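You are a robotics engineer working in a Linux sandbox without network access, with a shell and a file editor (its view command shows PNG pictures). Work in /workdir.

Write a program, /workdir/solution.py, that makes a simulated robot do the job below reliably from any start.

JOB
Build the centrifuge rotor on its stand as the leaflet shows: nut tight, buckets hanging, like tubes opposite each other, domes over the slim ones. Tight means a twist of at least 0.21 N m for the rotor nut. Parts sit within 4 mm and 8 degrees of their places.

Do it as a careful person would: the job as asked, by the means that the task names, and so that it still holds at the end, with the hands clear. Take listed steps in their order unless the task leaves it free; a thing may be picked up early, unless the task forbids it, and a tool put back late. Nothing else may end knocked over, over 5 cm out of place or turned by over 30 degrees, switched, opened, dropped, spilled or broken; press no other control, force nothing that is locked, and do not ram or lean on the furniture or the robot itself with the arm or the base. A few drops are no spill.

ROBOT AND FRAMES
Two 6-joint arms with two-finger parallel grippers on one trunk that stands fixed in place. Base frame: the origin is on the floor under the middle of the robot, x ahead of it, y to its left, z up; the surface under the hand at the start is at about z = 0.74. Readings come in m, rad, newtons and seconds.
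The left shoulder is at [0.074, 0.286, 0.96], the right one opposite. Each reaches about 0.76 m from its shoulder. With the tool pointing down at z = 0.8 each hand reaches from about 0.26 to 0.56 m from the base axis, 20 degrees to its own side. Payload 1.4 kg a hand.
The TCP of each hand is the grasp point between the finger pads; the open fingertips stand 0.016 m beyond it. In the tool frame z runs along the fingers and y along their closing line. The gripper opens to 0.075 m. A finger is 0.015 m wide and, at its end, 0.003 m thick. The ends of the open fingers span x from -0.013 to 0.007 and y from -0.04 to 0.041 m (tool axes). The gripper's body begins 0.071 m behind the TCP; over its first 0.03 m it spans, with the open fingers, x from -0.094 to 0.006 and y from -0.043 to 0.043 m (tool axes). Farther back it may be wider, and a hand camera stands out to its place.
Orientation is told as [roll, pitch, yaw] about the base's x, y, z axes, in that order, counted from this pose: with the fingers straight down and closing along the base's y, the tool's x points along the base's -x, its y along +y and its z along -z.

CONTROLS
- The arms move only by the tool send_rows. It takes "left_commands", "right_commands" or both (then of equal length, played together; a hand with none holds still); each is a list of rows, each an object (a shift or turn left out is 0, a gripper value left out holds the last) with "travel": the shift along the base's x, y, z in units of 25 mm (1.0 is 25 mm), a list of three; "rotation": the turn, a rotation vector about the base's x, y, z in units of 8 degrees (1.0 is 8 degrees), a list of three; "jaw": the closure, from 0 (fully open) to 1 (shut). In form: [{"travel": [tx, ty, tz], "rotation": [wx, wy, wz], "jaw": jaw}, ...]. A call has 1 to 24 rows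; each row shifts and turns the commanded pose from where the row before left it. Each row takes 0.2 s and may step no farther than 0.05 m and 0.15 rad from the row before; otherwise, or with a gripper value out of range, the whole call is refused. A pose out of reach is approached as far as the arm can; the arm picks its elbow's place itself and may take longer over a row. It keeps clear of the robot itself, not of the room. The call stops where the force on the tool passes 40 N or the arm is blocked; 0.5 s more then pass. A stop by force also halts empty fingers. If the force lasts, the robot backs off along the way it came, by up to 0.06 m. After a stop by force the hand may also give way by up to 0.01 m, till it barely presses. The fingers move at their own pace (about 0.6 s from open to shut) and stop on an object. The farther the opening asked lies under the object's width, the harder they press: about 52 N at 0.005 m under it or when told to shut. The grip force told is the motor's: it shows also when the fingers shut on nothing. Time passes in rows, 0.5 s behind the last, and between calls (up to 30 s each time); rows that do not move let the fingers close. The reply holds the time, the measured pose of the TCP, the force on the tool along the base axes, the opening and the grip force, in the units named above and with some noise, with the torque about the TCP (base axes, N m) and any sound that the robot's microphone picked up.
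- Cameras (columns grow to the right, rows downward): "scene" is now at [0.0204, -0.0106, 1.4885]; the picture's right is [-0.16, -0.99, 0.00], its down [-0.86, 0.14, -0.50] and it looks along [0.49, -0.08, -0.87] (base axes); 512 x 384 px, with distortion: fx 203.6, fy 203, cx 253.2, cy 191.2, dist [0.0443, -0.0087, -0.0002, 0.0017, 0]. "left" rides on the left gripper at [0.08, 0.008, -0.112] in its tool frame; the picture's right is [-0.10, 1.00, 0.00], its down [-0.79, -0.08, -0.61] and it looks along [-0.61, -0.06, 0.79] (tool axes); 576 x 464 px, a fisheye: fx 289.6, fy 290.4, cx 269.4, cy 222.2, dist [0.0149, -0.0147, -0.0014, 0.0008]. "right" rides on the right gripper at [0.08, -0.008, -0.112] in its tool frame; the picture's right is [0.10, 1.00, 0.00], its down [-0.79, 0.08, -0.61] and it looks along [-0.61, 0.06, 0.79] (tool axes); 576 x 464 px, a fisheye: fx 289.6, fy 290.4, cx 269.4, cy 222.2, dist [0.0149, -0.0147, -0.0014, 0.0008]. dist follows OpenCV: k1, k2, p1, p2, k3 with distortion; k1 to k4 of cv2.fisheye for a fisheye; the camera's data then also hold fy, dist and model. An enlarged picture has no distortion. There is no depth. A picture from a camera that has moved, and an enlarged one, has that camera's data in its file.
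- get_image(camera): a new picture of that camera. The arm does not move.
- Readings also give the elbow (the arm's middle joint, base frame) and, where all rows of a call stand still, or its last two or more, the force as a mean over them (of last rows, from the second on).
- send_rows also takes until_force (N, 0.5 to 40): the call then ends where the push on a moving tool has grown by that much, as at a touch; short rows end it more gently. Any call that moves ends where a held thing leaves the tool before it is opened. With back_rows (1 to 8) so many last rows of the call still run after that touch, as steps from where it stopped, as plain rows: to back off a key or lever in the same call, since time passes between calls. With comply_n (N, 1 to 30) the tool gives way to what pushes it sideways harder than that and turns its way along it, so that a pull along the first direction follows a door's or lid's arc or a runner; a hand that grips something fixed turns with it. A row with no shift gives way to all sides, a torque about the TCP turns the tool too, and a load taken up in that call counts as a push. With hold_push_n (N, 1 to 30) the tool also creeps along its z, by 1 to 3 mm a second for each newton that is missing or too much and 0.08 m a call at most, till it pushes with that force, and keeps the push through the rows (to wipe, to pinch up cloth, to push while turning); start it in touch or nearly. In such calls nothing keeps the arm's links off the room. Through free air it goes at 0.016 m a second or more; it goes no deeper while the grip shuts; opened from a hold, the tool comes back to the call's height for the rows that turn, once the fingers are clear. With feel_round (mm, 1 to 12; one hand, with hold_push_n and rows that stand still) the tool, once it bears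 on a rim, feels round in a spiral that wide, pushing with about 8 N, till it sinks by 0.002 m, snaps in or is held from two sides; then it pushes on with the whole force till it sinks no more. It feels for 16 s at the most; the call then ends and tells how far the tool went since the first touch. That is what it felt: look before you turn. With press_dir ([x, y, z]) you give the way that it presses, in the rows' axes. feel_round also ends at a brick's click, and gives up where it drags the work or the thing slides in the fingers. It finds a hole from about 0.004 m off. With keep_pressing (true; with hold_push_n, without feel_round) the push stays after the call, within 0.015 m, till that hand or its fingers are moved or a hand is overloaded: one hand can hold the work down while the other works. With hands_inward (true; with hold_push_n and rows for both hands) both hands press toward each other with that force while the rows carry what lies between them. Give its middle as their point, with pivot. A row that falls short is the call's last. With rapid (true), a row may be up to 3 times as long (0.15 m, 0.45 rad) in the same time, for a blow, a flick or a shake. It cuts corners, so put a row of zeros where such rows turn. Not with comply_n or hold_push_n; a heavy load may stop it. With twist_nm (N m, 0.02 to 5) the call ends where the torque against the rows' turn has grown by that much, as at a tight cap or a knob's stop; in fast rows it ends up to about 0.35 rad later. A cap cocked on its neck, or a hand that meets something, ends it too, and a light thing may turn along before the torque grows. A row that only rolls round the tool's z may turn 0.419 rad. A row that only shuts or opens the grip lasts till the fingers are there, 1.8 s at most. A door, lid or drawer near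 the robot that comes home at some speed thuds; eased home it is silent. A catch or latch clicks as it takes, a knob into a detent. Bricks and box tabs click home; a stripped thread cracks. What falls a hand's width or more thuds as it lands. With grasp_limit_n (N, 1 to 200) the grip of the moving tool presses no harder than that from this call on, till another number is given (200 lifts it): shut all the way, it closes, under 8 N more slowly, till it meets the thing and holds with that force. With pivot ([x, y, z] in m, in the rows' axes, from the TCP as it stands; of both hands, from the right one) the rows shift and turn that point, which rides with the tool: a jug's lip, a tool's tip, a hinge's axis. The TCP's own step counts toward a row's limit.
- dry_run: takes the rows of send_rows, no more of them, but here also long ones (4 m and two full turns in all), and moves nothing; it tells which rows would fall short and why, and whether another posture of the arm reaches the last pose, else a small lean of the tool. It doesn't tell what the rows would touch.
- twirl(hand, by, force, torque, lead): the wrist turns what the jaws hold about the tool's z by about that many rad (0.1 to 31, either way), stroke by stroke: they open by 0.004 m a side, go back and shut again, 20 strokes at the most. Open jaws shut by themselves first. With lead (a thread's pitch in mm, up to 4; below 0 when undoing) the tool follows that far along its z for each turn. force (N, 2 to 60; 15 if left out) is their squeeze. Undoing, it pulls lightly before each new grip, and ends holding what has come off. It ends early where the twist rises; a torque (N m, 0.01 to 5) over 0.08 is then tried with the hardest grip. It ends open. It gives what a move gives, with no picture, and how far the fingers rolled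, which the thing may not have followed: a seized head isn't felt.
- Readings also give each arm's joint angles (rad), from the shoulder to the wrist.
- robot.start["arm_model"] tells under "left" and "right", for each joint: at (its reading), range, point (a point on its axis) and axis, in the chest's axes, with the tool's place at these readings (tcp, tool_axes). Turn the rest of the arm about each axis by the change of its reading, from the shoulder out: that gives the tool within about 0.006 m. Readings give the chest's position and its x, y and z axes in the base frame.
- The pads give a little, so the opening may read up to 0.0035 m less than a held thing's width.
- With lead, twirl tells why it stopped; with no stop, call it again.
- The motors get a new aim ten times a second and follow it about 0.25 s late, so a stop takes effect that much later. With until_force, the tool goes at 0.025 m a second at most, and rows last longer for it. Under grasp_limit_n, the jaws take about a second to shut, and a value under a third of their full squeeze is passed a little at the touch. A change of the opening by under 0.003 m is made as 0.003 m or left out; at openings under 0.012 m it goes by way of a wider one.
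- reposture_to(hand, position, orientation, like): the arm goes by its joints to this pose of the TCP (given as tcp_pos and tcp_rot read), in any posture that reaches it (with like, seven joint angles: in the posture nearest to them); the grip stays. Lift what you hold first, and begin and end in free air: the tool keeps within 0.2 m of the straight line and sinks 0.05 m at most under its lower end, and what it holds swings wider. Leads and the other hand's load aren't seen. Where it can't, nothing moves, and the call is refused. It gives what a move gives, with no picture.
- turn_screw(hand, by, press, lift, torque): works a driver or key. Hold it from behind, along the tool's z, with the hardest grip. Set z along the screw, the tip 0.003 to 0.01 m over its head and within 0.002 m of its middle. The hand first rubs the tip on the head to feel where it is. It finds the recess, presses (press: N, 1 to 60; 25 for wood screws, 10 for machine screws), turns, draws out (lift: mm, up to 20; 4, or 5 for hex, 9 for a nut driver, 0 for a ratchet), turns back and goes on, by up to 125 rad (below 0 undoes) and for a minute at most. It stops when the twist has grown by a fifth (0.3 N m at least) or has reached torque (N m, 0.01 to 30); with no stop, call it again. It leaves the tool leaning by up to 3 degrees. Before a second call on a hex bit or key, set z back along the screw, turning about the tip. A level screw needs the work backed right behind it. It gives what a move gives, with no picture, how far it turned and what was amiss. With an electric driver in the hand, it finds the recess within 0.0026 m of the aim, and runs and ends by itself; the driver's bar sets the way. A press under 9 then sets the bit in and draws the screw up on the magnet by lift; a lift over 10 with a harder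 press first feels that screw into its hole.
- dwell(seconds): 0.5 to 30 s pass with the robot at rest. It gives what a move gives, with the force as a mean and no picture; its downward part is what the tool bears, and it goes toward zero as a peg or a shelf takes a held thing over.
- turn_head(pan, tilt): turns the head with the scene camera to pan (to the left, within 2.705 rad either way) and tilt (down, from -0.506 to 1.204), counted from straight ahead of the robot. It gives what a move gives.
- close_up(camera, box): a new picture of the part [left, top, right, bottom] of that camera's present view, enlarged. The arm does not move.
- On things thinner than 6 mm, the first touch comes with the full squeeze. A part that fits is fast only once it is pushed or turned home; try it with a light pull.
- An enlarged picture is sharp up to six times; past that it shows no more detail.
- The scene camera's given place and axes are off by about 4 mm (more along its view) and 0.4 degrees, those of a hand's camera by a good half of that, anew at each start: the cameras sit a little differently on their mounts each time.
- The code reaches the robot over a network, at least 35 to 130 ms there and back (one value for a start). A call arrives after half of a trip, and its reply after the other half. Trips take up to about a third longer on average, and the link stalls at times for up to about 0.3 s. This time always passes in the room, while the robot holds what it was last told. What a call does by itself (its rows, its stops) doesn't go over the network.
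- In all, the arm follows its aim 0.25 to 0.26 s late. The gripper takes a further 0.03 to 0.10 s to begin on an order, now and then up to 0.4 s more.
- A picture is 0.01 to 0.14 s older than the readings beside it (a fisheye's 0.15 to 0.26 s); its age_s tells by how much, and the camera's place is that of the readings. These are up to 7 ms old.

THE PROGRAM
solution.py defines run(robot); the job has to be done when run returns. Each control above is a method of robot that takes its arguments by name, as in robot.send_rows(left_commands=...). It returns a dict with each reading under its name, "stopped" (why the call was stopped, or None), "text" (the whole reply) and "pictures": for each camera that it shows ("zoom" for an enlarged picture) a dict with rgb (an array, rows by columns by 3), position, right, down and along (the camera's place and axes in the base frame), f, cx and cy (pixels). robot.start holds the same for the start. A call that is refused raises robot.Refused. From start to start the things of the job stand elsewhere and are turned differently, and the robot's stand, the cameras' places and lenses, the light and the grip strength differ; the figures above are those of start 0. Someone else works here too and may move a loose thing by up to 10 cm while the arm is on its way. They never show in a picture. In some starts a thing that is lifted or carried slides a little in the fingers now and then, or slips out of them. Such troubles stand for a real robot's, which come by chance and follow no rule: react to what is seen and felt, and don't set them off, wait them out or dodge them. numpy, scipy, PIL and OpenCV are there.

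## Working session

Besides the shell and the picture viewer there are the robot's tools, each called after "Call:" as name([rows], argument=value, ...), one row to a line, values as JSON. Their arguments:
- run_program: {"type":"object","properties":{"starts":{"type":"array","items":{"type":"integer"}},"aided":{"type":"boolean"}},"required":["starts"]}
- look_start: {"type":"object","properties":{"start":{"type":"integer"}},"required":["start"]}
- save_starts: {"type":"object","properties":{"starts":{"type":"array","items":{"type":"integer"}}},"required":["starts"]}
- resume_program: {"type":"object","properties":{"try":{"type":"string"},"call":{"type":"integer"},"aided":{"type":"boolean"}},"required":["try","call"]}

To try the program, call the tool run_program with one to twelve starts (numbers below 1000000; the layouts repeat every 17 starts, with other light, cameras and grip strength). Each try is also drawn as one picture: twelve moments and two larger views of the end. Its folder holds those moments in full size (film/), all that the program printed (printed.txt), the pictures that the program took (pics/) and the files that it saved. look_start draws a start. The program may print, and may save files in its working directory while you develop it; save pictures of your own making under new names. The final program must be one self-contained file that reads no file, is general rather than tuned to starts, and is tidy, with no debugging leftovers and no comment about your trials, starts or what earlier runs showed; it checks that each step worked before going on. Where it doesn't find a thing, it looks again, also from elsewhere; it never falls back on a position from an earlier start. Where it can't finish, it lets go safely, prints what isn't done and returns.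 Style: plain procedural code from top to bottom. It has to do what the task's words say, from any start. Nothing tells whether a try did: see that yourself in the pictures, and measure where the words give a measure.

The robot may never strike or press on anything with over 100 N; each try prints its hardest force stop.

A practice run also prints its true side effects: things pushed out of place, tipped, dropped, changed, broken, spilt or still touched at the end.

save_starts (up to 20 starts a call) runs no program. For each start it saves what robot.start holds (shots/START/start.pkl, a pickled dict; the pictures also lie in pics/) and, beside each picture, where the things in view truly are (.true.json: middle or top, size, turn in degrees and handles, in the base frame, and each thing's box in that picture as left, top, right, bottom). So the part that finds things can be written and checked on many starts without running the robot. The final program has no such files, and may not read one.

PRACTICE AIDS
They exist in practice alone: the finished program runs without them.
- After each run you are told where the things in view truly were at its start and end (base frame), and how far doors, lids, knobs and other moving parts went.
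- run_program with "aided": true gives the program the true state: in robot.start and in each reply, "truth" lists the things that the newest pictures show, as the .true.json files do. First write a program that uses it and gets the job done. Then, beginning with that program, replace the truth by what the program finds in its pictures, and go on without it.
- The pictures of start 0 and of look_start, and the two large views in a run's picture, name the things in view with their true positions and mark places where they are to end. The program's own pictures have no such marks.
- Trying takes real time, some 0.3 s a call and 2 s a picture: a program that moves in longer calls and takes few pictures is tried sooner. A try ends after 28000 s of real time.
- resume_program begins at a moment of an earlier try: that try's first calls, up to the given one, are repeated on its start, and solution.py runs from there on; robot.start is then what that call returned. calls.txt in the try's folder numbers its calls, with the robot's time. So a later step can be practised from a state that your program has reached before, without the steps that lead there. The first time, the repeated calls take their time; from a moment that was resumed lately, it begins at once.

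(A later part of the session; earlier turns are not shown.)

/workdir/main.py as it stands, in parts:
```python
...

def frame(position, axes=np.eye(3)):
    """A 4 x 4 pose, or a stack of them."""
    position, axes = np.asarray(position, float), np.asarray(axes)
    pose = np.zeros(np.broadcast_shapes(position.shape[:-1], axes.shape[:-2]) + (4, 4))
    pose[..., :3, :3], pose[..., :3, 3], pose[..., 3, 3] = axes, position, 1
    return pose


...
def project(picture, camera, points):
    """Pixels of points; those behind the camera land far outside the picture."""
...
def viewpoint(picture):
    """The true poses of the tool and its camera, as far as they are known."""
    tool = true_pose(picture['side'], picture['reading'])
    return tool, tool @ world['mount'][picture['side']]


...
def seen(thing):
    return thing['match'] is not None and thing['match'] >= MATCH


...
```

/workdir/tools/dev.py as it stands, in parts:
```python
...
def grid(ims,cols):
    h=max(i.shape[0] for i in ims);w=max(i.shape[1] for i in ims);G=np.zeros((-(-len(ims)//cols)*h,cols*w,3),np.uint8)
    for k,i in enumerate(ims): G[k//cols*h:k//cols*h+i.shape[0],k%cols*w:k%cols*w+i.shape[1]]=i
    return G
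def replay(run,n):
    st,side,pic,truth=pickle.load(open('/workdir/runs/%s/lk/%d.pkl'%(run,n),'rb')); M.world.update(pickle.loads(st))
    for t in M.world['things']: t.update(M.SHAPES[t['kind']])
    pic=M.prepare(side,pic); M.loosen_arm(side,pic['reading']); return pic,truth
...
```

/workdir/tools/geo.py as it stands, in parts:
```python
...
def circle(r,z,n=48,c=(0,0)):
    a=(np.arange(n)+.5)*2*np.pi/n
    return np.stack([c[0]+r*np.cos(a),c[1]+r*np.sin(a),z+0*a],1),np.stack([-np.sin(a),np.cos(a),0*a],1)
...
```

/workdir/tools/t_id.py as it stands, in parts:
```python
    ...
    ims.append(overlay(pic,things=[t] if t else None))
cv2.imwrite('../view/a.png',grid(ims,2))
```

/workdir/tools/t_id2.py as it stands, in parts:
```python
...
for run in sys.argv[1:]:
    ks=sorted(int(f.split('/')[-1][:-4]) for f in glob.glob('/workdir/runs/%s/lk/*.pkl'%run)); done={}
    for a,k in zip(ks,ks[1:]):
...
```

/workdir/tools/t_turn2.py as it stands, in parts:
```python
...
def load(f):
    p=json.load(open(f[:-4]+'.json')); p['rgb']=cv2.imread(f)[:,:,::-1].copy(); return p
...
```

Call:
run_program(starts=[0,1,2,3,4,5,6,7,8,9,10,11], aided=true)

```text
start 0: the program ran to its end; ended at 3401 s after 2091 calls; force stops 0; side effects: none; picture: runs/028_start0/film.png
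truly, at the start (base frame, m): rotor stand middle [0.485, -0.025, 0.804], turned -75.0 degrees; rotor yoke middle [0.391, 0.235, 0.755], turned -115.0 degrees; rotor bucket middle [0.66, 0.364, 0.784], turned -120.0 degrees; blue tube adapter middle [0.452, -0.164, 0.787], turned -77.0 degrees; wide spin tube middle [0.57, -0.194, 0.803], turned -90.0 degrees; rotor bucket middle [0.628, 0.271, 0.784], turned -71.0 degrees; yellow tube adapter middle [0.457, -0.355, 0.787], turned -83.0 degrees; slim spin tube middle [0.57, -0.252, 0.803], turned -90.0 degrees; aerosol dome middle [0.344, -0.126, 0.77], turned -54.0 degrees; rotor bucket middle [0.575, 0.184, 0.784], turned -85.0 degrees; blue tube adapter middle [0.359, -0.448, 0.787], turned -124.0 degrees; wide spin tube middle [0.569, -0.31, 0.803], turned -90.0 degrees; rotor bucket middle [0.598, 0.105, 0.784], turned -92.0 degrees; yellow tube adapter middle [0.424, -0.282, 0.787], turned -92.0 degrees; slim spin tube middle [0.569, -0.368, 0.803], turned -90.0 degrees; aerosol dome middle [0.308, -0.282, 0.77], turned -98.0 degrees
truly, at the end (base frame, m): rotor stand middle [0.485, -0.025, 0.804], turned -75.0 degrees; rotor yoke middle [0.485, -0.025, 0.84], turned -165.0 degrees; rotor bucket middle [0.51, 0.254, 0.784], turned -129.0 degrees; blue tube adapter middle [0.451, -0.169, 0.787], turned -83.0 degrees; wide spin tube middle [0.487, -0.16, 0.796], turned -89.0 degrees; rotor bucket middle [0.505, -0.098, 0.814], turned -74.0 degrees; yellow tube adapter middle [0.556, -0.006, 0.822], turned -42.0 degrees; slim spin tube middle [0.623, -0.095, 0.75], turned -36.0 degrees; aerosol dome middle [0.556, -0.006, 0.879], turned -55.0 degrees; rotor bucket middle [0.413, -0.046, 0.814], turned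 -165.0 degrees; blue tube adapter middle [0.359, -0.448, 0.787], turned -124.0 degrees; wide spin tube middle [0.451, -0.169, 0.805], turned -72.0 degrees; rotor bucket middle [0.557, -0.006, 0.814], turned -165.0 degrees; yellow tube adapter middle [0.424, -0.282, 0.787], turned -92.0 degrees; slim spin tube middle [0.556, -0.006, 0.84], turned -53.0 degrees; aerosol dome middle [0.292, -0.373, 0.77], turned -84.0 degrees
A nut has slipped out of the fingers.
A bucket has slipped out of the fingers.
FAIL hang_buckets Unfinished('a bucket was not found')
FAIL insert_adapters Unfinished('a yellow adapter could not be put into its place')
A slim tube has slipped out of the fingers.
A wide tube has slipped out of the fingers.
FAIL insert_tubes Unfinished('a wide tube was not found')

start 1: the program ran to its end; ended at 875 s after 564 calls; force stops 0; side effects: none; picture: runs/028_start1/film.png
truly, at the start (base frame, m): rotor stand middle [0.471, -0.087, 0.804], turned -86.0 degrees; rotor yoke middle [0.378, 0.234, 0.755], turned -72.0 degrees; rotor bucket middle [0.606, 0.347, 0.784], turned -99.0 degrees; blue tube adapter middle [0.49, -0.202, 0.787], turned -85.0 degrees; wide spin tube middle [0.608, -0.197, 0.803], turned -93.0 degrees; rotor bucket middle [0.562, 0.263, 0.784], turned -81.0 degrees; yellow tube adapter middle [0.491, -0.361, 0.787], turned -100.0 degrees; slim spin tube middle [0.605, -0.255, 0.803], turned -93.0 degrees; aerosol dome middle [0.333, -0.19, 0.77], turned -69.0 degrees; rotor bucket middle [0.577, 0.184, 0.784], turned -96.0 degrees; blue tube adapter middle [0.33, -0.453, 0.787], turned -70.0 degrees; wide spin tube middle [0.601, -0.313, 0.803], turned -93.0 degrees; rotor bucket middle [0.568,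 0.071, 0.784], turned -79.0 degrees; yellow tube adapter middle [0.446, -0.294, 0.787], turned -99.0 degrees; slim spin tube middle [0.598, -0.371, 0.803], turned -93.0 degrees; aerosol dome middle [0.366, -0.3, 0.77], turned -108.0 degrees
truly, at the end (base frame, m): rotor stand middle [0.471, -0.087, 0.804], turned -86.0 degrees; rotor yoke middle [0.47, -0.087, 0.84], turned -85.0 degrees; rotor bucket middle [0.546, -0.081, 0.814], turned -175.0 degrees; blue tube adapter middle [0.547, -0.081, 0.822], turned -75.0 degrees; wide spin tube middle [0.547, -0.081, 0.84], turned -78.0 degrees; rotor bucket middle [0.395, -0.093, 0.814], turned -175.0 degrees; yellow tube adapter middle [0.463, -0.013, 0.822], turned -61.0 degrees; slim spin tube middle [0.464, -0.013, 0.84], turned -64.0 degrees; aerosol dome middle [0.463, -0.012, 0.879], turned -56.0 degrees; rotor bucket middle [0.463, -0.013, 0.814], turned -85.0 degrees; blue tube adapter middle [0.396, -0.093, 0.822], turned -9.0 degrees; wide spin tube middle [0.555, -0.192, 0.756], turned -13.0 degrees; rotor bucket middle [0.476, -0.161, 0.814], turned -85.0 degrees; yellow tube adapter middle [0.476, -0.161, 0.822], turned -84.0 degrees; slim spin tube middle [0.477, -0.16, 0.84], turned -68.0 degrees; aerosol dome middle [0.542, -0.296, 0.767], turned -8.0 degrees
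A wide tube has slipped out of the fingers.
FAIL insert_tubes Unfinished('a wide tube was not found')
A dome has slipped out of the fingers.
FAIL put_on_domes Unfinished('a dome has fallen where no hand can take it')

start 2: the program ran to its end; ended at 1181 s after 743 calls; force stops 0; side effects: ro tube1 on the floor; picture: runs/028_start2/film.png
truly, at the start (base frame, m): rotor stand middle [0.469, -0.076, 0.804], turned -82.0 degrees; rotor yoke middle [0.377, 0.189, 0.755], turned -96.0 degrees; rotor bucket middle [0.487, 0.355, 0.784], turned -101.0 degrees; blue tube adapter middle [0.545, -0.192, 0.787], turned -68.0 degrees; wide spin tube middle [0.576, -0.275, 0.803], turned -77.0 degrees; rotor bucket middle [0.594, 0.274, 0.784], turned -122.0 degrees; yellow tube adapter middle [0.478, -0.354, 0.787], turned -86.0 degrees; slim spin tube middle [0.589, -0.331, 0.803], turned -77.0 degrees; aerosol dome middle [0.312, -0.167, 0.77], turned -107.0 degrees; rotor bucket middle [0.562, 0.185, 0.784], turned -86.0 degrees; blue tube adapter middle [0.387, -0.461, 0.787], turned -68.0 degrees; wide spin tube middle [0.602, -0.388, 0.803], turned -77.0 degrees; rotor bucket middle [0.57, 0.1, 0.784], turned -111.0 degrees; yellow tube adapter middle [0.488, -0.283, 0.787], turned -83.0 degrees; slim spin tube middle [0.616, -0.444, 0.803], turned -77.0 degrees; aerosol dome middle [0.405, -0.293, 0.77], turned -96.0 degrees
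truly, at the end (base frame, m): rotor stand middle [0.469, -0.076, 0.804], turned -82.0 degrees; rotor yoke middle [0.469, -0.076, 0.84], turned -82.0 degrees; rotor bucket middle [0.458, -0.001, 0.814], turned 98.0 degrees; blue tube adapter middle [0.544, -0.065, 0.822], turned -27.0 degrees; wide spin tube middle [0.575, -0.276, 0.803], turned -76.0 degrees; rotor bucket middle [0.543, -0.065, 0.814], turned -171.0 degrees; yellow tube adapter middle [0.48, -0.151, 0.822], turned -56.0 degrees; slim spin tube middle [0.153, -0.558, 0.01], turned 88.0 degrees; aerosol dome middle [0.449, -0.216, 0.77], turned -137.0 degrees; rotor bucket middle [0.395, -0.086, 0.814], turned -171.0 degrees; blue tube adapter middle [0.525, -0.23, 0.761], turned -86.0 degrees; wide spin tube middle [0.545, -0.065, 0.84], turned -43.0 degrees; rotor bucket middle [0.48, -0.15, 0.814], turned -82.0 degrees; yellow tube adapter middle [0.457, -0.001, 0.822], turned -48.0 degrees; slim spin tube middle [0.458, -0.001, 0.84], turned -23.0 degrees; aerosol dome middle [0.457, -0.001, 0.879], turned -67.0 degrees
A bucket has slipped out of the fingers.
A blue adapter has slipped out of the fingers.
FAIL insert_adapters Unfinished('a blue adapter was not found')
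A slim tube has slipped out of the fingers.
FAIL insert_tubes Unfinished('a slim tube was not found')
A dome has slipped out of the fingers.

start 3: the program ran to its end; ended at 1505 s after 958 calls; force stops 0; side effects: ro dome1 is still touched; picture: runs/028_start3/film.png
truly, at the start (base frame, m): rotor stand middle [0.473, -0.048, 0.804], turned -122.0 degrees; rotor yoke middle [0.365, 0.222, 0.755], turned -85.0 degrees; rotor bucket middle [0.556, 0.343, 0.784], turned -94.0 degrees; blue tube adapter middle [0.429, -0.175, 0.787], turned -96.0 degrees; wide spin tube middle [0.539, -0.252, 0.803], turned -74.0 degrees; rotor bucket middle [0.658, 0.269, 0.784], turned -58.0 degrees; yellow tube adapter middle [0.447, -0.358, 0.787], turned -88.0 degrees; slim spin tube middle [0.555, -0.308, 0.803], turned -74.0 degrees; aerosol dome middle [0.346, -0.192, 0.77], turned -100.0 degrees; rotor bucket middle [0.539, 0.197, 0.784], turned -79.0 degrees; blue tube adapter middle [0.43, -0.44, 0.787], turned -67.0 degrees; wide spin tube middle [0.571, -0.364, 0.803], turned -74.0 degrees; rotor bucket middle [0.581, 0.1, 0.784], turned -111.0 degrees; yellow tube adapter middle [0.429, -0.267, 0.787], turned -89.0 degrees; slim spin tube middle [0.587, -0.419, 0.803], turned -74.0 degrees; aerosol dome middle [0.328, -0.31, 0.77], turned -91.0 degrees
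truly, at the end (base frame, m): rotor stand middle [0.473, -0.048, 0.804], turned -122.0 degrees; rotor yoke middle [0.473, -0.048, 0.84], turned -123.0 degrees; rotor bucket middle [0.514, 0.014, 0.814], turned -123.0 degrees; blue tube adapter middle [0.513, 0.014, 0.822], turned -82.0 degrees; wide spin tube middle [0.43, -0.44, 0.805], turned -99.0 degrees; rotor bucket middle [0.431, -0.111, 0.814], turned -123.0 degrees; yellow tube adapter middle [0.535, -0.089, 0.822], turned -49.0 degrees; slim spin tube middle [0.563, -0.127, 0.75], turned -116.0 degrees; aerosol dome middle [0.534, -0.089, 0.878], turned -101.0 degrees; rotor bucket middle [0.535, -0.089, 0.813], turned -33.0 degrees; blue tube adapter middle [0.43, -0.44, 0.787], turned -68.0 degrees; wide spin tube middle [0.513, 0.015, 0.84], turned -30.0 degrees; rotor bucket middle [0.597, 0.028, 0.765], turned -136.0 degrees; yellow tube adapter middle [0.432, -0.111, 0.822], turned -69.0 degrees; slim spin tube middle [0.535, -0.089, 0.839], turned -34.0 degrees; rotor nut middle [0.473, -0.048, 0.872], turned 76.0 degrees
A yoke has slipped out of the fingers.
A bucket has slipped out of the fingers.
FAIL hang_buckets Unfinished('a bucket was not found')
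A slim tube has slipped out of the fingers.
FAIL insert_tubes Unfinished('a slim tube could not be put into its place')
A dome has slipped out of the fingers.
FAIL put_on_domes Unfinished('a dome was not found')

start 4: the program ran to its end; ended at 1171 s after 720 calls; force stops 0; side effects: ro tube1 on the floor; picture: runs/028_start4/film.png
truly, at the start (base frame, m): rotor stand middle [0.474, -0.09, 0.804], turned -118.0 degrees; rotor yoke middle [0.393, 0.125, 0.755], turned -98.0 degrees; rotor bucket middle [0.538, 0.305, 0.784], turned -95.0 degrees; blue tube adapter middle [0.328, -0.132, 0.787], turned -77.0 degrees; wide spin tube middle [0.543, -0.28, 0.803], turned -91.0 degrees; rotor bucket middle [0.66, 0.231, 0.784], turned -60.0 degrees; yellow tube adapter middle [0.453, -0.401, 0.787], turned -91.0 degrees; slim spin tube middle [0.542, -0.338, 0.803], turned -91.0 degrees; aerosol dome middle [0.306, -0.25, 0.77], turned -79.0 degrees; rotor bucket middle [0.577, 0.14, 0.784], turned -86.0 degrees; blue tube adapter middle [0.34, -0.511, 0.787], turned -82.0 degrees; wide spin tube middle [0.54, -0.396, 0.803], turned -91.0 degrees; rotor bucket middle [0.566, 0.04, 0.784], turned -85.0 degrees; yellow tube adapter middle [0.446, -0.324, 0.787], turned -84.0 degrees; slim spin tube middle [0.539, -0.454, 0.803], turned -91.0 degrees; aerosol dome middle [0.304, -0.344, 0.77], turned -79.0 degrees
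truly, at the end (base frame, m): rotor stand middle [0.474, -0.09, 0.804], turned -118.0 degrees; rotor yoke middle [0.474, -0.09, 0.84], turned -117.0 degrees; rotor bucket middle [0.406, -0.055, 0.814], turned 153.0 degrees; blue tube adapter middle [0.44, -0.156, 0.822], turned -86.0 degrees; wide spin tube middle [0.441, -0.155, 0.84], turned -72.0 degrees; rotor bucket middle [0.541, -0.125, 0.814], turned -27.0 degrees; yellow tube adapter middle [0.541, -0.125, 0.822], turned -56.0 degrees; aerosol dome middle [0.54, -0.124, 0.879], turned -81.0 degrees; rotor bucket middle [0.509, -0.023, 0.814], turned -117.0 degrees; blue tube adapter middle [0.51, -0.023, 0.822], turned -16.0 degrees; wide spin tube middle [0.511, -0.023, 0.84], turned -52.0 degrees; rotor bucket middle [0.44, -0.156, 0.814], turned -117.0 degrees; yellow tube adapter middle [0.407, -0.055, 0.822], turned -44.0 degrees; slim spin tube middle [0.542, -0.125, 0.84], turned 139.0 degrees; aerosol dome middle [0.302, -0.343, 0.77], turned -80.0 degrees; rotor nut middle [0.474, -0.09, 0.872], turned 9.0 degrees
A nut has slipped out of the fingers.
A slim tube has slipped out of the fingers.
A slim tube has slipped out of the fingers.
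FAIL insert_tubes Unfinished('a slim tube was not found')
A dome has slipped out of the fingers.
FAIL check_rotor Unfinished('a stand is not seen in its place any more')

start 5: the program ran to its end; ended at 162 s after 80 calls; force stops 0; side effects: none; picture: runs/028_start5/film.png
truly, at the start (base frame, m): rotor stand middle [0.469, -0.065, 0.804], turned -117.0 degrees; rotor yoke middle [0.387, 0.174, 0.755], turned -86.0 degrees; rotor bucket middle [0.56, 0.385, 0.784], turned -127.0 degrees; blue tube adapter middle [0.427, -0.201, 0.787], turned -84.0 degrees; wide spin tube middle [0.546, -0.235, 0.803], turned -84.0 degrees; rotor bucket middle [0.663, 0.272, 0.784], turned -82.0 degrees; yellow tube adapter middle [0.438, -0.352, 0.787], turned -115.0 degrees; slim spin tube middle [0.552, -0.293, 0.803], turned -84.0 degrees; aerosol dome middle [0.335, -0.127, 0.77], turned -69.0 degrees; rotor bucket middle [0.541, 0.184, 0.784], turned -88.0 degrees; blue tube adapter middle [0.451, -0.453, 0.787], turned -80.0 degrees; wide spin tube middle [0.558, -0.35, 0.803], turned -84.0 degrees; rotor bucket middle [0.551, 0.107, 0.784], turned -99.0 degrees; yellow tube adapter middle [0.444, -0.275, 0.787], turned -84.0 degrees; slim spin tube middle [0.563, -0.408, 0.803], turned -84.0 degrees; aerosol dome middle [0.308, -0.265, 0.77], turned -58.0 degrees
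truly, at the end (base frame, m): rotor stand middle [0.469, -0.065, 0.804], turned -117.0 degrees; rotor yoke middle [0.436, 0.017, 0.77], turned -110.0 degrees; rotor bucket middle [0.56, 0.385, 0.784], turned -127.0 degrees; blue tube adapter middle [0.427, -0.201, 0.787], turned -84.0 degrees; wide spin tube middle [0.546, -0.235, 0.803], turned -84.0 degrees; rotor bucket middle [0.663, 0.272, 0.784], turned -82.0 degrees; yellow tube adapter middle [0.438, -0.352, 0.787], turned -115.0 degrees; slim spin tube middle [0.552, -0.293, 0.803], turned -84.0 degrees; aerosol dome middle [0.335, -0.127, 0.77], turned -69.0 degrees; rotor bucket middle [0.541, 0.184, 0.784], turned -88.0 degrees; blue tube adapter middle [0.451, -0.453, 0.787], turned -80.0 degrees; wide spin tube middle [0.558, -0.35, 0.803], turned -84.0 degrees; rotor bucket middle [0.551, 0.107, 0.784], turned -99.0 degrees; yellow tube adapter middle [0.444, -0.275, 0.787], turned -84.0 degrees; slim spin tube middle [0.563, -0.408, 0.803], turned -84.0 degrees; aerosol dome middle [0.308, -0.265, 0.77], turned -58.0 degrees
A yoke has slipped out of the fingers.
FAIL mount_yoke Unfinished('a yoke was not found')

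start 6: the program ran to its end; ended at 1017 s after 663 calls; force stops 0; side effects: none; picture: runs/028_start6/film.png
truly, at the start (base frame, m): rotor stand middle [0.502, -0.03, 0.804], turned -117.0 degrees; rotor yoke middle [0.362, 0.18, 0.755], turned -88.0 degrees; rotor bucket middle [0.636, 0.356, 0.784], turned -119.0 degrees; blue tube adapter middle [0.453, -0.163, 0.787], turned -67.0 degrees; wide spin tube middle [0.566, -0.221, 0.803], turned -85.0 degrees; rotor bucket middle [0.498, 0.331, 0.784], turned -117.0 degrees; yellow tube adapter middle [0.484, -0.351, 0.787], turned -97.0 degrees; slim spin tube middle [0.571, -0.278, 0.803], turned -85.0 degrees; aerosol dome middle [0.334, -0.129, 0.77], turned -102.0 degrees; rotor bucket middle [0.57, 0.231, 0.784], turned -96.0 degrees; blue tube adapter middle [0.407, -0.469, 0.787], turned -106.0 degrees; wide spin tube middle [0.576, -0.336, 0.803], turned -85.0 degrees; rotor bucket middle [0.55, 0.152, 0.784], turned -100.0 degrees; yellow tube adapter middle [0.432, -0.287, 0.787], turned -95.0 degrees; slim spin tube middle [0.581, -0.394, 0.803], turned -85.0 degrees; aerosol dome middle [0.331, -0.282, 0.77], turned -116.0 degrees
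truly, at the end (base frame, m): rotor stand middle [0.502, -0.03, 0.804], turned -117.0 degrees; rotor yoke middle [0.502, -0.029, 0.84], turned -120.0 degrees; rotor bucket middle [0.568, -0.067, 0.814], turned 151.0 degrees; blue tube adapter middle [0.466, -0.095, 0.822], turned -63.0 degrees; wide spin tube middle [0.467, -0.095, 0.84], turned -65.0 degrees; rotor bucket middle [0.436, 0.007, 0.814], turned 150.0 degrees; yellow tube adapter middle [0.568, -0.067, 0.822], turned -62.0 degrees; slim spin tube middle [0.436, 0.008, 0.84], turned -45.0 degrees; aerosol dome middle [0.567, -0.068, 0.879], turned -107.0 degrees; rotor bucket middle [0.466, -0.095, 0.814], turned -120.0 degrees; blue tube adapter middle [0.54, 0.035, 0.822], turned -40.0 degrees; wide spin tube middle [0.54, 0.036, 0.84], turned -45.0 degrees; rotor bucket middle [0.539, 0.035, 0.814], turned -120.0 degrees; yellow tube adapter middle [0.436, 0.008, 0.822], turned -56.0 degrees; slim spin tube middle [0.569, -0.068, 0.84], turned -45.0 degrees; aerosol dome middle [0.436, 0.008, 0.879], turned -82.0 degrees
A nut has slipped out of the fingers.
A bucket has slipped out of the fingers.
A dome has slipped out of the fingers.

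start 7: the program ran to its end; ended at 2478 s after 1344 calls; force stops 0; side effects: none; picture: runs/028_start7/film.png
truly, at the start (base frame, m): rotor stand middle [0.494, -0.083, 0.804], turned -93.0 degrees; rotor yoke middle [0.384, 0.178, 0.755], turned -107.0 degrees; rotor bucket middle [0.51, 0.345, 0.784], turned -108.0 degrees; blue tube adapter middle [0.458, -0.235, 0.787], turned -85.0 degrees; wide spin tube middle [0.609, -0.21, 0.803], turned -90.0 degrees; rotor bucket middle [0.636, 0.277, 0.784], turned -75.0 degrees; yellow tube adapter middle [0.427, -0.352, 0.787], turned -108.0 degrees; slim spin tube middle [0.608, -0.268, 0.803], turned -90.0 degrees; aerosol dome middle [0.341, -0.208, 0.77], turned -88.0 degrees; rotor bucket middle [0.585, 0.2, 0.784], turned -90.0 degrees; blue tube adapter middle [0.558, -0.46, 0.787], turned -78.0 degrees; wide spin tube middle [0.608, -0.326, 0.803], turned -90.0 degrees; rotor bucket middle [0.595, 0.085, 0.784], turned -85.0 degrees; yellow tube adapter middle [0.332, -0.14, 0.787], turned -85.0 degrees; slim spin tube middle [0.608, -0.384, 0.803], turned -90.0 degrees; aerosol dome middle [0.323, -0.309, 0.77], turned -115.0 degrees
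truly, at the end (base frame, m): rotor stand middle [0.495, -0.084, 0.804], turned -92.0 degrees; rotor yoke middle [0.495, -0.083, 0.84], turned -93.0 degrees; rotor bucket middle [0.57, -0.087, 0.814], turned 177.0 degrees; blue tube adapter middle [0.421, -0.078, 0.822], turned -67.0 degrees; wide spin tube middle [0.589, -0.145, 0.799], turned -85.0 degrees; rotor bucket middle [0.499, -0.009, 0.814], turned -93.0 degrees; yellow tube adapter middle [0.499, -0.009, 0.822], turned -64.0 degrees; slim spin tube middle [0.492, -0.158, 0.84], turned 160.0 degrees; aerosol dome middle [0.499, -0.01, 0.879], turned 6.0 degrees; rotor bucket middle [0.42, -0.078, 0.814], turned 176.0 degrees; blue tube adapter middle [0.571, -0.087, 0.822], turned -39.0 degrees; wide spin tube middle [0.572, -0.087, 0.84], turned -67.0 degrees; rotor bucket middle [0.492, -0.158, 0.814], turned -93.0 degrees; yellow tube adapter middle [0.492, -0.158, 0.822], turned -97.0 degrees; slim spin tube middle [0.5, -0.01, 0.84], turned -47.0 degrees; aerosol dome middle [0.491, -0.157, 0.879], turned -161.0 degrees
A bucket has slipped out of the fingers.
A bucket has slipped out of the fingers.
A bucket has slipped out of the fingers.
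A wide tube has slipped out of the fingers.
A slim tube has slipped out of the fingers.
FAIL insert_tubes Unfinished('a wide tube was not found')
A dome has slipped out of the fingers.

start 8: the program ran to its end; ended at 1472 s after 925 calls; force stops 6, the hardest at 40 N; side effects: none; picture: runs/028_start8/film.png
truly, at the start (base frame, m): rotor stand middle [0.5, -0.079, 0.804], turned -53.0 degrees; rotor yoke middle [0.41, 0.178, 0.755], turned -98.0 degrees; rotor bucket middle [0.487, 0.359, 0.784], turned -73.0 degrees; blue tube adapter middle [0.45, -0.207, 0.787], turned -93.0 degrees; wide spin tube middle [0.614, -0.248, 0.803], turned -103.0 degrees; rotor bucket middle [0.578, 0.28, 0.784], turned -88.0 degrees; yellow tube adapter middle [0.466, -0.355, 0.787], turned -73.0 degrees; slim spin tube middle [0.601, -0.304, 0.803], turned -103.0 degrees; aerosol dome middle [0.308, -0.204, 0.77], turned -104.0 degrees; rotor bucket middle [0.573, 0.184, 0.784], turned -79.0 degrees; blue tube adapter middle [0.47, -0.453, 0.787], turned -58.0 degrees; wide spin tube middle [0.588, -0.361, 0.803], turned -103.0 degrees; rotor bucket middle [0.577, 0.067, 0.784], turned -97.0 degrees; yellow tube adapter middle [0.475, -0.284, 0.787], turned -107.0 degrees; slim spin tube middle [0.575, -0.417, 0.803], turned -103.0 degrees; aerosol dome middle [0.338, -0.313, 0.77], turned -79.0 degrees
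truly, at the end (base frame, m): rotor stand middle [0.5, -0.079, 0.804], turned -53.0 degrees; rotor yoke middle [0.5, -0.079, 0.841], turned -143.0 degrees; rotor bucket middle [0.56, -0.035, 0.812], turned -143.0 degrees; blue tube adapter middle [0.436, -0.201, 0.787], turned -83.0 degrees; wide spin tube middle [0.436, -0.201, 0.805], turned -93.0 degrees; rotor bucket middle [0.648, -0.195, 0.765], turned -117.0 degrees; yellow tube adapter middle [0.546, -0.139, 0.82], turned 21.0 degrees; slim spin tube middle [0.58, -0.084, 0.797], turned -65.0 degrees; aerosol dome middle [0.308, -0.204, 0.77], turned -104.0 degrees; rotor bucket middle [0.545, -0.139, 0.812], turned -53.0 degrees; blue tube adapter middle [0.437, -0.449, 0.787], turned -65.0 degrees; wide spin tube middle [0.59, -0.362, 0.803], turned -109.0 degrees; rotor bucket middle [0.534, 0.126, 0.765], turned -133.0 degrees; yellow tube adapter middle [0.56, -0.036, 0.82], turned -75.0 degrees; slim spin tube middle [0.561, -0.036, 0.838], turned -52.0 degrees; aerosol dome middle [0.563, -0.036, 0.877], turned -46.0 degrees
A bucket has slipped out of the fingers.
A bucket has slipped out of the fingers.
FAIL hang_buckets Unfinished('a bucket has fallen where no hand can take it')
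A yellow adapter has slipped out of the fingers.
A blue adapter has slipped out of the fingers.
A blue adapter has slipped out of the fingers.
A blue adapter has slipped out of the fingers.
FAIL insert_adapters Unfinished('a blue adapter could not be put into its place')
A slim tube has slipped out of the fingers.
FAIL insert_tubes Unfinished('a slim tube was not found')
A dome has slipped out of the fingers.

start 9: the program ran to its end; ended at 1132 s after 760 calls; force stops 0; side effects: none; picture: runs/028_start9/film.png
truly, at the start (base frame, m): rotor stand middle [0.495, -0.053, 0.804], turned -69.0 degrees; rotor yoke middle [0.403, 0.177, 0.755], turned -91.0 degrees; rotor bucket middle [0.52, 0.343, 0.784], turned -89.0 degrees; blue tube adapter middle [0.447, -0.188, 0.787], turned -81.0 degrees; wide spin tube middle [0.614, -0.246, 0.803], turned -103.0 degrees; rotor bucket middle [0.635, 0.28, 0.784], turned -118.0 degrees; yellow tube adapter middle [0.476, -0.362, 0.787], turned -74.0 degrees; slim spin tube middle [0.601, -0.302, 0.803], turned -103.0 degrees; aerosol dome middle [0.358, -0.133, 0.77], turned -97.0 degrees; rotor bucket middle [0.573, 0.189, 0.784], turned -100.0 degrees; blue tube adapter middle [0.405, -0.467, 0.787], turned -95.0 degrees; wide spin tube middle [0.588, -0.359, 0.803], turned -103.0 degrees; rotor bucket middle [0.601, 0.105, 0.784], turned -80.0 degrees; yellow tube adapter middle [0.469, -0.278, 0.787], turned -107.0 degrees; slim spin tube middle [0.574, -0.415, 0.803], turned -103.0 degrees; aerosol dome middle [0.366, -0.218, 0.77], turned -71.0 degrees
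truly, at the end (base frame, m): rotor stand middle [0.489, -0.059, 0.804], turned -80.0 degrees; rotor yoke middle [0.489, -0.059, 0.84], turned -83.0 degrees; rotor bucket middle [0.479, 0.015, 0.814], turned -83.0 degrees; blue tube adapter middle [0.564, -0.049, 0.822], turned -86.0 degrees; wide spin tube middle [0.564, -0.049, 0.84], turned -74.0 degrees; rotor bucket middle [0.563, -0.049, 0.814], turned -173.0 degrees; yellow tube adapter middle [0.479, 0.014, 0.822], turned -42.0 degrees; slim spin tube middle [0.479, 0.014, 0.84], turned -66.0 degrees; aerosol dome middle [0.479, 0.015, 0.879], turned -92.0 degrees; rotor bucket middle [0.416, -0.068, 0.814], turned -173.0 degrees; blue tube adapter middle [0.416, -0.068, 0.822], turned -56.0 degrees; wide spin tube middle [0.416, -0.067, 0.84], turned -64.0 degrees; rotor bucket middle [0.499, -0.133, 0.814], turned -82.0 degrees; yellow tube adapter middle [0.5, -0.134, 0.822], turned -50.0 degrees; slim spin tube middle [0.5, -0.134, 0.84], turned -69.0 degrees; aerosol dome middle [0.5, -0.133, 0.879], turned -67.0 degrees
A nut has slipped out of the fingers.
A yellow adapter has slipped out of the fingers.
A yellow adapter has slipped out of the fingers.
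FAIL check_rotor Unfinished('a yoke is not seen in its place any more')

start 10: the program ran to its end; ended at 1344 s after 803 calls; force stops 0; side effects: none; picture: runs/028_start10/film.png
truly, at the start (base frame, m): rotor stand middle [0.495, -0.032, 0.804], turned -73.0 degrees; rotor yoke middle [0.397, 0.158, 0.755], turned -89.0 degrees; rotor bucket middle [0.659, 0.373, 0.784], turned -106.0 degrees; blue tube adapter middle [0.374, -0.122, 0.787], turned -53.0 degrees; wide spin tube middle [0.601, -0.268, 0.803], turned -89.0 degrees; rotor bucket middle [0.474, 0.321, 0.784], turned -86.0 degrees; yellow tube adapter middle [0.451, -0.352, 0.787], turned -72.0 degrees; slim spin tube middle [0.602, -0.326, 0.803], turned -89.0 degrees; aerosol dome middle [0.447, -0.234, 0.77], turned -81.0 degrees; rotor bucket middle [0.577, 0.225, 0.784], turned -97.0 degrees; blue tube adapter middle [0.422, -0.454, 0.787], turned -67.0 degrees; wide spin tube middle [0.604, -0.384, 0.803], turned -89.0 degrees; rotor bucket middle [0.563, 0.135, 0.784], turned -101.0 degrees; yellow tube adapter middle [0.522, -0.191, 0.787], turned -70.0 degrees; slim spin tube middle [0.605, -0.442, 0.803], turned -89.0 degrees; aerosol dome middle [0.328, -0.203, 0.77], turned -84.0 degrees
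truly, at the end (base frame, m): rotor stand middle [0.495, -0.032, 0.804], turned -73.0 degrees; rotor yoke middle [0.496, -0.032, 0.84], turned -73.0 degrees; rotor bucket middle [0.567, -0.01, 0.814], turned -162.0 degrees; blue tube adapter middle [0.376, -0.12, 0.787], turned -53.0 degrees; wide spin tube middle [0.376, -0.12, 0.805], turned -60.0 degrees; rotor bucket middle [0.424, -0.054, 0.814], turned -163.0 degrees; yellow tube adapter middle [0.425, -0.054, 0.822], turned -29.0 degrees; slim spin tube middle [0.425, -0.054, 0.84], turned -49.0 degrees; aerosol dome middle [0.518, -0.104, 0.878], turned -72.0 degrees; rotor bucket middle [0.501, 0.066, 0.774], turned 8.0 degrees; blue tube adapter middle [0.568, -0.01, 0.822], turned -14.0 degrees; wide spin tube middle [0.568, -0.01, 0.84], turned -50.0 degrees; rotor bucket middle [0.518, -0.104, 0.813], turned -73.0 degrees; yellow tube adapter middle [0.518, -0.105, 0.822], turned -61.0 degrees; slim spin tube middle [0.518, -0.106, 0.839], turned -55.0 degrees; aerosol dome middle [0.424, -0.055, 0.879], turned -69.0 degrees
A bucket has slipped out of the fingers.
FAIL hang_buckets Unfinished('a bucket was not found')

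start 11: the program ran to its end; ended at 3739 s after 1656 calls; force stops 0; side effects: none; picture: runs/028_start11/film.png
truly, at the start (base frame, m): rotor stand middle [0.473, -0.025, 0.804], turned -79.0 degrees; rotor yoke middle [0.41, 0.209, 0.755], turned -99.0 degrees; rotor bucket middle [0.612, 0.366, 0.784], turned -114.0 degrees; blue tube adapter middle [0.445, -0.21, 0.787], turned -107.0 degrees; wide spin tube middle [0.58, -0.252, 0.803], turned -107.0 degrees; rotor bucket middle [0.599, 0.261, 0.784], turned -92.0 degrees; yellow tube adapter middle [0.433, -0.345, 0.787], turned -89.0 degrees; slim spin tube middle [0.563, -0.308, 0.803], turned -107.0 degrees; aerosol dome middle [0.299, -0.196, 0.77], turned -97.0 degrees; rotor bucket middle [0.579, 0.184, 0.784], turned -82.0 degrees; blue tube adapter middle [0.329, -0.457, 0.787], turned -57.0 degrees; wide spin tube middle [0.547, -0.363, 0.803], turned -107.0 degrees; rotor bucket middle [0.572, 0.088, 0.784], turned -90.0 degrees; yellow tube adapter middle [0.52, -0.169, 0.787], turned -65.0 degrees; slim spin tube middle [0.53, -0.419, 0.803], turned -107.0 degrees; aerosol dome middle [0.324, -0.284, 0.77], turned -92.0 degrees
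truly, at the end (base frame, m): rotor stand middle [0.473, -0.025, 0.804], turned -79.0 degrees; rotor yoke middle [0.473, -0.025, 0.84], turned -80.0 degrees; rotor bucket middle [0.485, -0.098, 0.813], turned -80.0 degrees; blue tube adapter middle [0.546, -0.013, 0.822], turned -90.0 degrees; wide spin tube middle [0.877, -0.461, 0.756], turned 167.0 degrees; rotor bucket middle [0.547, -0.013, 0.814], turned -170.0 degrees; yellow tube adapter middle [0.399, -0.038, 0.822], turned -48.0 degrees; slim spin tube middle [0.485, -0.099, 0.839], turned 43.0 degrees; aerosol dome middle [0.398, -0.038, 0.879], turned -103.0 degrees; rotor bucket middle [0.398, -0.037, 0.814], turned -170.0 degrees; blue tube adapter middle [0.329, -0.457, 0.787], turned -57.0 degrees; wide spin tube middle [0.612, -0.38, 0.776], turned -115.0 degrees; rotor bucket middle [0.474, 0.098, 0.765], turned -82.0 degrees; yellow tube adapter middle [0.485, -0.098, 0.822], turned -62.0 degrees; slim spin tube middle [0.399, -0.037, 0.84], turned -49.0 degrees; aerosol dome middle [0.486, -0.098, 0.878], turned -32.0 degrees
A nut has slipped out of the fingers.
FAIL fasten_nut Unfinished('a nut was not found')
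A bucket has slipped out of the fingers.
A bucket has slipped out of the fingers.
A bucket has slipped out of the fingers.
FAIL hang_buckets Unfinished('a bucket could not be put into its place')
A slim tube has slipped out of the fingers.
A slim tube has slipped out of the fingers.
FAIL insert_tubes Unfinished('a wide tube was not found')
```

```bash
cd /workdir && python tools/drops.py 028 | cut -c1-200 | sed 's/way\[[^]]*\] //' | grep -v '^028.*zzz' | cut -c1-150
```

```text
028_start0 A nut has slipped out of the fingers. | A bucket has slipped out of the fingers. | FAIL hang_buckets Unfinished('a bucket was not found') |
   c66 drop nut            hand at [330.3 -292.2 848.0] -> {}
   c125 drop bucket         hand at [599.4 196.5 949.4] -> {128: ([0.508, 0.254, 0.784], -128.0, 180)}
   c1664 drop slim tube      hand at [553.7 -83.7 1012.3] -> {1667: ([0.623, -0.095, 0.75], -36.0, 88)}
   c1844 drop wide tube      hand at [451.1 -179.4 984.6] -> {1847: ([0.49, -0.178, 0.799], -87.0, 7)}
028_start1 A wide tube has slipped out of the fingers. | FAIL insert_tubes Unfinished('a wide tube was not found') | A dome has slipped out of the fin
   c453 drop wide tube      hand at [467.8 -204.7 1049.0] -> {456: ([0.555, -0.192, 0.756], -13.0, 88)}
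   c515 drop dome           hand at [442.6 -72.1 982.8] -> {518: ([0.319, -0.191, 0.77], -66.0, 0)}
028_start10 A bucket has slipped out of the fingers. | FAIL hang_buckets Unfinished('a bucket was not found')
   c159 drop bucket         hand at [517.3 94.2 966.8] -> {162: ([0.501, 0.066, 0.774], 8.0, 75)}
028_start11 A nut has slipped out of the fingers. | FAIL fasten_nut Unfinished('a nut was not found') | A bucket has slipped out of the fingers. | A b
   c61 drop nut            hand at [452.1 -152.1 893.8] -> {}
   c126 drop bucket         hand at [540.8 16.3 990.2] -> {129: ([0.561, 0.05, 0.784], -87.0, 0)}
   c254 drop bucket         hand at [474.7 62.5 977.6] -> {257: ([0.538, 0.053, 0.784], -76.0, 0)}
   c288 slip bucket         hand at [540.6 62.7 940.0] -> {291: ([0.474, 0.098, 0.765], -82.0, 90)}
   c1097 drop slim tube      hand at [481.2 -119.0 1018.1] -> {1100: ([0.456, -0.148, 0.75], -91.0, 88)}
   c1382 drop slim tube      hand at [514.4 -366.4 948.4] -> {}
028_start2 A bucket has slipped out of the fingers. | A blue adapter has slipped out of the fingers. | FAIL insert_adapters Unfinished('a blue adapter
   c212 drop bucket         hand at [485.3 219.0 906.6] -> {216: ([0.446, 0.366, 0.765], -165.0, 90)}
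   c384 drop blue adapter   hand at [386.7 -179.3 982.8] -> {388: ([0.395, -0.236, 0.847], -31.0, 0)}
   c532 drop slim tube      hand at [523.0 -254.1 1013.5] -> {535: ([0.153, -0.558, 0.01], 88.0, 88)}
   c633 drop dome           hand at [374.1 -98.1 968.2] -> {636: ([0.449, -0.216, 0.77], -137.0, 180)}
028_start3 A yoke has slipped out of the fingers. | A bucket has slipped out of the fingers. | FAIL hang_buckets Unfinished('a bucket was not found') 
   c62 drop yoke           hand at [404.0 170.0 908.5] -> {80: ([0.472, -0.05, 0.897], -123.0, 0)}
   c214 drop bucket         hand at [562.6 60.1 962.9] -> {217: ([0.597, 0.028, 0.765], -136.0, 90)}
   c550 drop slim tube      hand at [459.7 -183.9 1015.5] -> {553: ([0.464, -0.186, 0.75], -128.0, 88)}
   c890 drop dome           hand at [424.4 -122.3 950.6] -> {894: ([-0.001, -0.128, 0.17], -125.0, 180)}
028_start4 A nut has slipped out of the fingers. | A slim tube has slipped out of the fingers. | A slim tube has slipped out of the fingers. | FAIL in
   c58 drop nut            hand at [411.7 -290.3 876.9] -> {}
   c445 drop slim tube      hand at [539.4 -248.0 1009.4] -> {448: ([0.376, -0.316, 0.75], -19.0, 88)}
   c538 drop slim tube      hand at [409.0 -74.6 1019.6] -> {541: ([0.862, 0.132, 0.01], -168.0, 88)}
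   c682 drop dome           hand at [403.4 -202.6 978.1] -> {685: ([0.366, -0.222, 0.77], -85.0, 0)}
028_start5 A yoke has slipped out of the fingers. | FAIL mount_yoke Unfinished('a yoke was not found')
   c31 drop yoke           hand at [464.0 -20.6 945.6] -> {34: ([0.436, 0.017, 0.77], -110.0, 10)}
028_start6 A nut has slipped out of the fingers. | A bucket has slipped out of the fingers. | A dome has slipped out of the fingers.
   c62 drop nut            hand at [491.2 -63.7 917.7] -> {}
   c219 drop bucket         hand at [553.1 77.2 970.3] -> {222: ([0.552, 0.138, 0.784], -102.0, 0)}
   c586 drop dome           hand at [349.6 -130.1 943.4] -> {590: ([0.358, -0.124, 0.77], -102.0, 0)}
028_start7 A bucket has slipped out of the fingers. | A bucket has slipped out of the fingers. | A bucket has slipped out of the fingers. | A wide tub
   c87 drop bucket         hand at [602.4 80.7 954.2] -> {90: ([0.63, 0.241, 0.765], 38.0, 90)}
   c117 slip bucket         hand at [542.9 282.6 844.7] -> {121: ([0.538, 0.231, 0.765], 172.0, 90)}
   c303 drop bucket         hand at [498.6 102.5 951.2] -> {306: ([0.47, 0.224, 0.765], 41.0, 90)}
   c530 drop wide tube      hand at [560.0 -108.0 1011.6] -> {533: ([0.589, -0.145, 0.799], -85.0, 0)}
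   c779 drop slim tube      hand at [509.6 -194.8 1016.8] -> {782: ([0.508, -0.298, 0.75], 78.0, 88)}
   c1084 drop dome           hand at [433.9 -81.2 983.2] -> {1087: ([0.401, -0.143, 0.767], -17.0, 93)}
028_start8 A bucket has slipped out of the fingers. | A bucket has slipped out of the fingers. | FAIL hang_buckets Unfinished('a bucket has fallen whe
   c101 slip bucket         hand at [541.7 -96.2 1010.5] -> {104: ([0.648, -0.195, 0.765], -117.0, 90)}
   c193 slip bucket         hand at [569.2 66.0 886.7] -> {197: ([0.534, 0.126, 0.765], -133.0, 90)}
   c277 drop yellow adapter hand at [547.5 -141.8 990.3] -> {280: ([0.439, -0.198, 0.787], -83.0, 0)}
   c555 slip blue adapter   hand at [450.5 -448.5 866.1] -> {582: ([0.447, -0.453, 0.871], -66.0, 1)}
   c603 slip blue adapter   hand at [446.2 -448.6 863.4] -> {624: ([0.437, -0.449, 0.787], -65.0, 0)}
   c621 slip blue adapter   hand at [442.6 -447.5 856.9] -> {624: ([0.437, -0.449, 0.787], -65.0, 0)}
   c634 drop slim tube      hand at [559.5 -52.6 1017.0] -> {637: ([0.58, -0.084, 0.797], -65.0, 16)}
   c883 drop dome           hand at [407.4 -225.1 945.0] -> {887: ([0.378, -0.267, 0.77], -71.0, 0)}
028_start9 A nut has slipped out of the fingers. | A yellow adapter has slipped out of the fingers. | A yellow adapter has slipped out of the fingers.
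   c57 drop nut            hand at [300.8 -327.9 818.8] -> {}
   c301 drop yellow adapter hand at [510.4 -152.6 994.1] -> {304: ([0.575, -0.166, 0.761], -74.0, 90)}
   c414 slip yellow adapter hand at [601.4 -170.5 881.5] -> {418: ([0.565, -0.171, 0.761], -72.0, 90)}
```

```bash
cd /workdir/tools && cat > t_see.py <<'E'
"""crops of the wide pictures round a true position: run a b x y z"""
from dev import *
import glob
ims=[]
for a in sys.argv[1:]:
    run,lo,hi,x,y,z=a.split(':'); P=np.array([x,y,z],float); n=0; seen=[]
    for k in sorted(int(f.split('/')[-1][:-4]) for f in glob.glob('/workdir/runs/%s/lk/*.pkl'%run)):
        if not int(lo)<=k<=int(hi): continue
        st,side,p,truth=pickle.load(open('/workdir/runs/%s/lk/%d.pkl'%(run,k),'rb'))
        if 'dist' not in p or any(np.linalg.norm(np.subtract(p['position'],s))<.03 for s in seen): continue
        seen.append(p['position']); pic,truth=replay(run,k); cam=M.viewpoint(pic)[1]; u=M.project(pic,cam,P)
        if not(0<u[0]<576 and 0<u[1]<464) or n>=8: continue
        im=cv2.getRectSubPix(np.clip((pic['rgb'][:,:,::-1]/255.)**.75*255,0,255).astype(np.uint8),(96,96),tuple(u)); im=cv2.resize(im,(192,192),interpolation=cv2.INTER_CUBIC)
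        cv2.circle(im,(96,96),3,(0,0,255),-1); cv2.putText(im,'%s %s%d d%.2f'%(run[9:],side[0],k,np.linalg.norm(cam[:3,3]-P)),(2,12),0,.42,(0,0,255),1); ims.append(im); n+=1
    ims+=[np.zeros((192,192,3),np.uint8)]*(8-n)
cv2.imwrite('../view/a.png',grid(ims,8))
E
python t_see.py 028_start3:215:330:0.597:0.028:0.765 028_start0:1665:1840:0.623:-0.095:0.75 028_start1:454:510:0.555:-0.192:0.756 028_start2:390:500:0.525:-0.23:0.761 028_start10:160:290:0.501:0.066:0.774 028_start5:32:80:0.436:0.017:0.77
```

```text
(no output)
```

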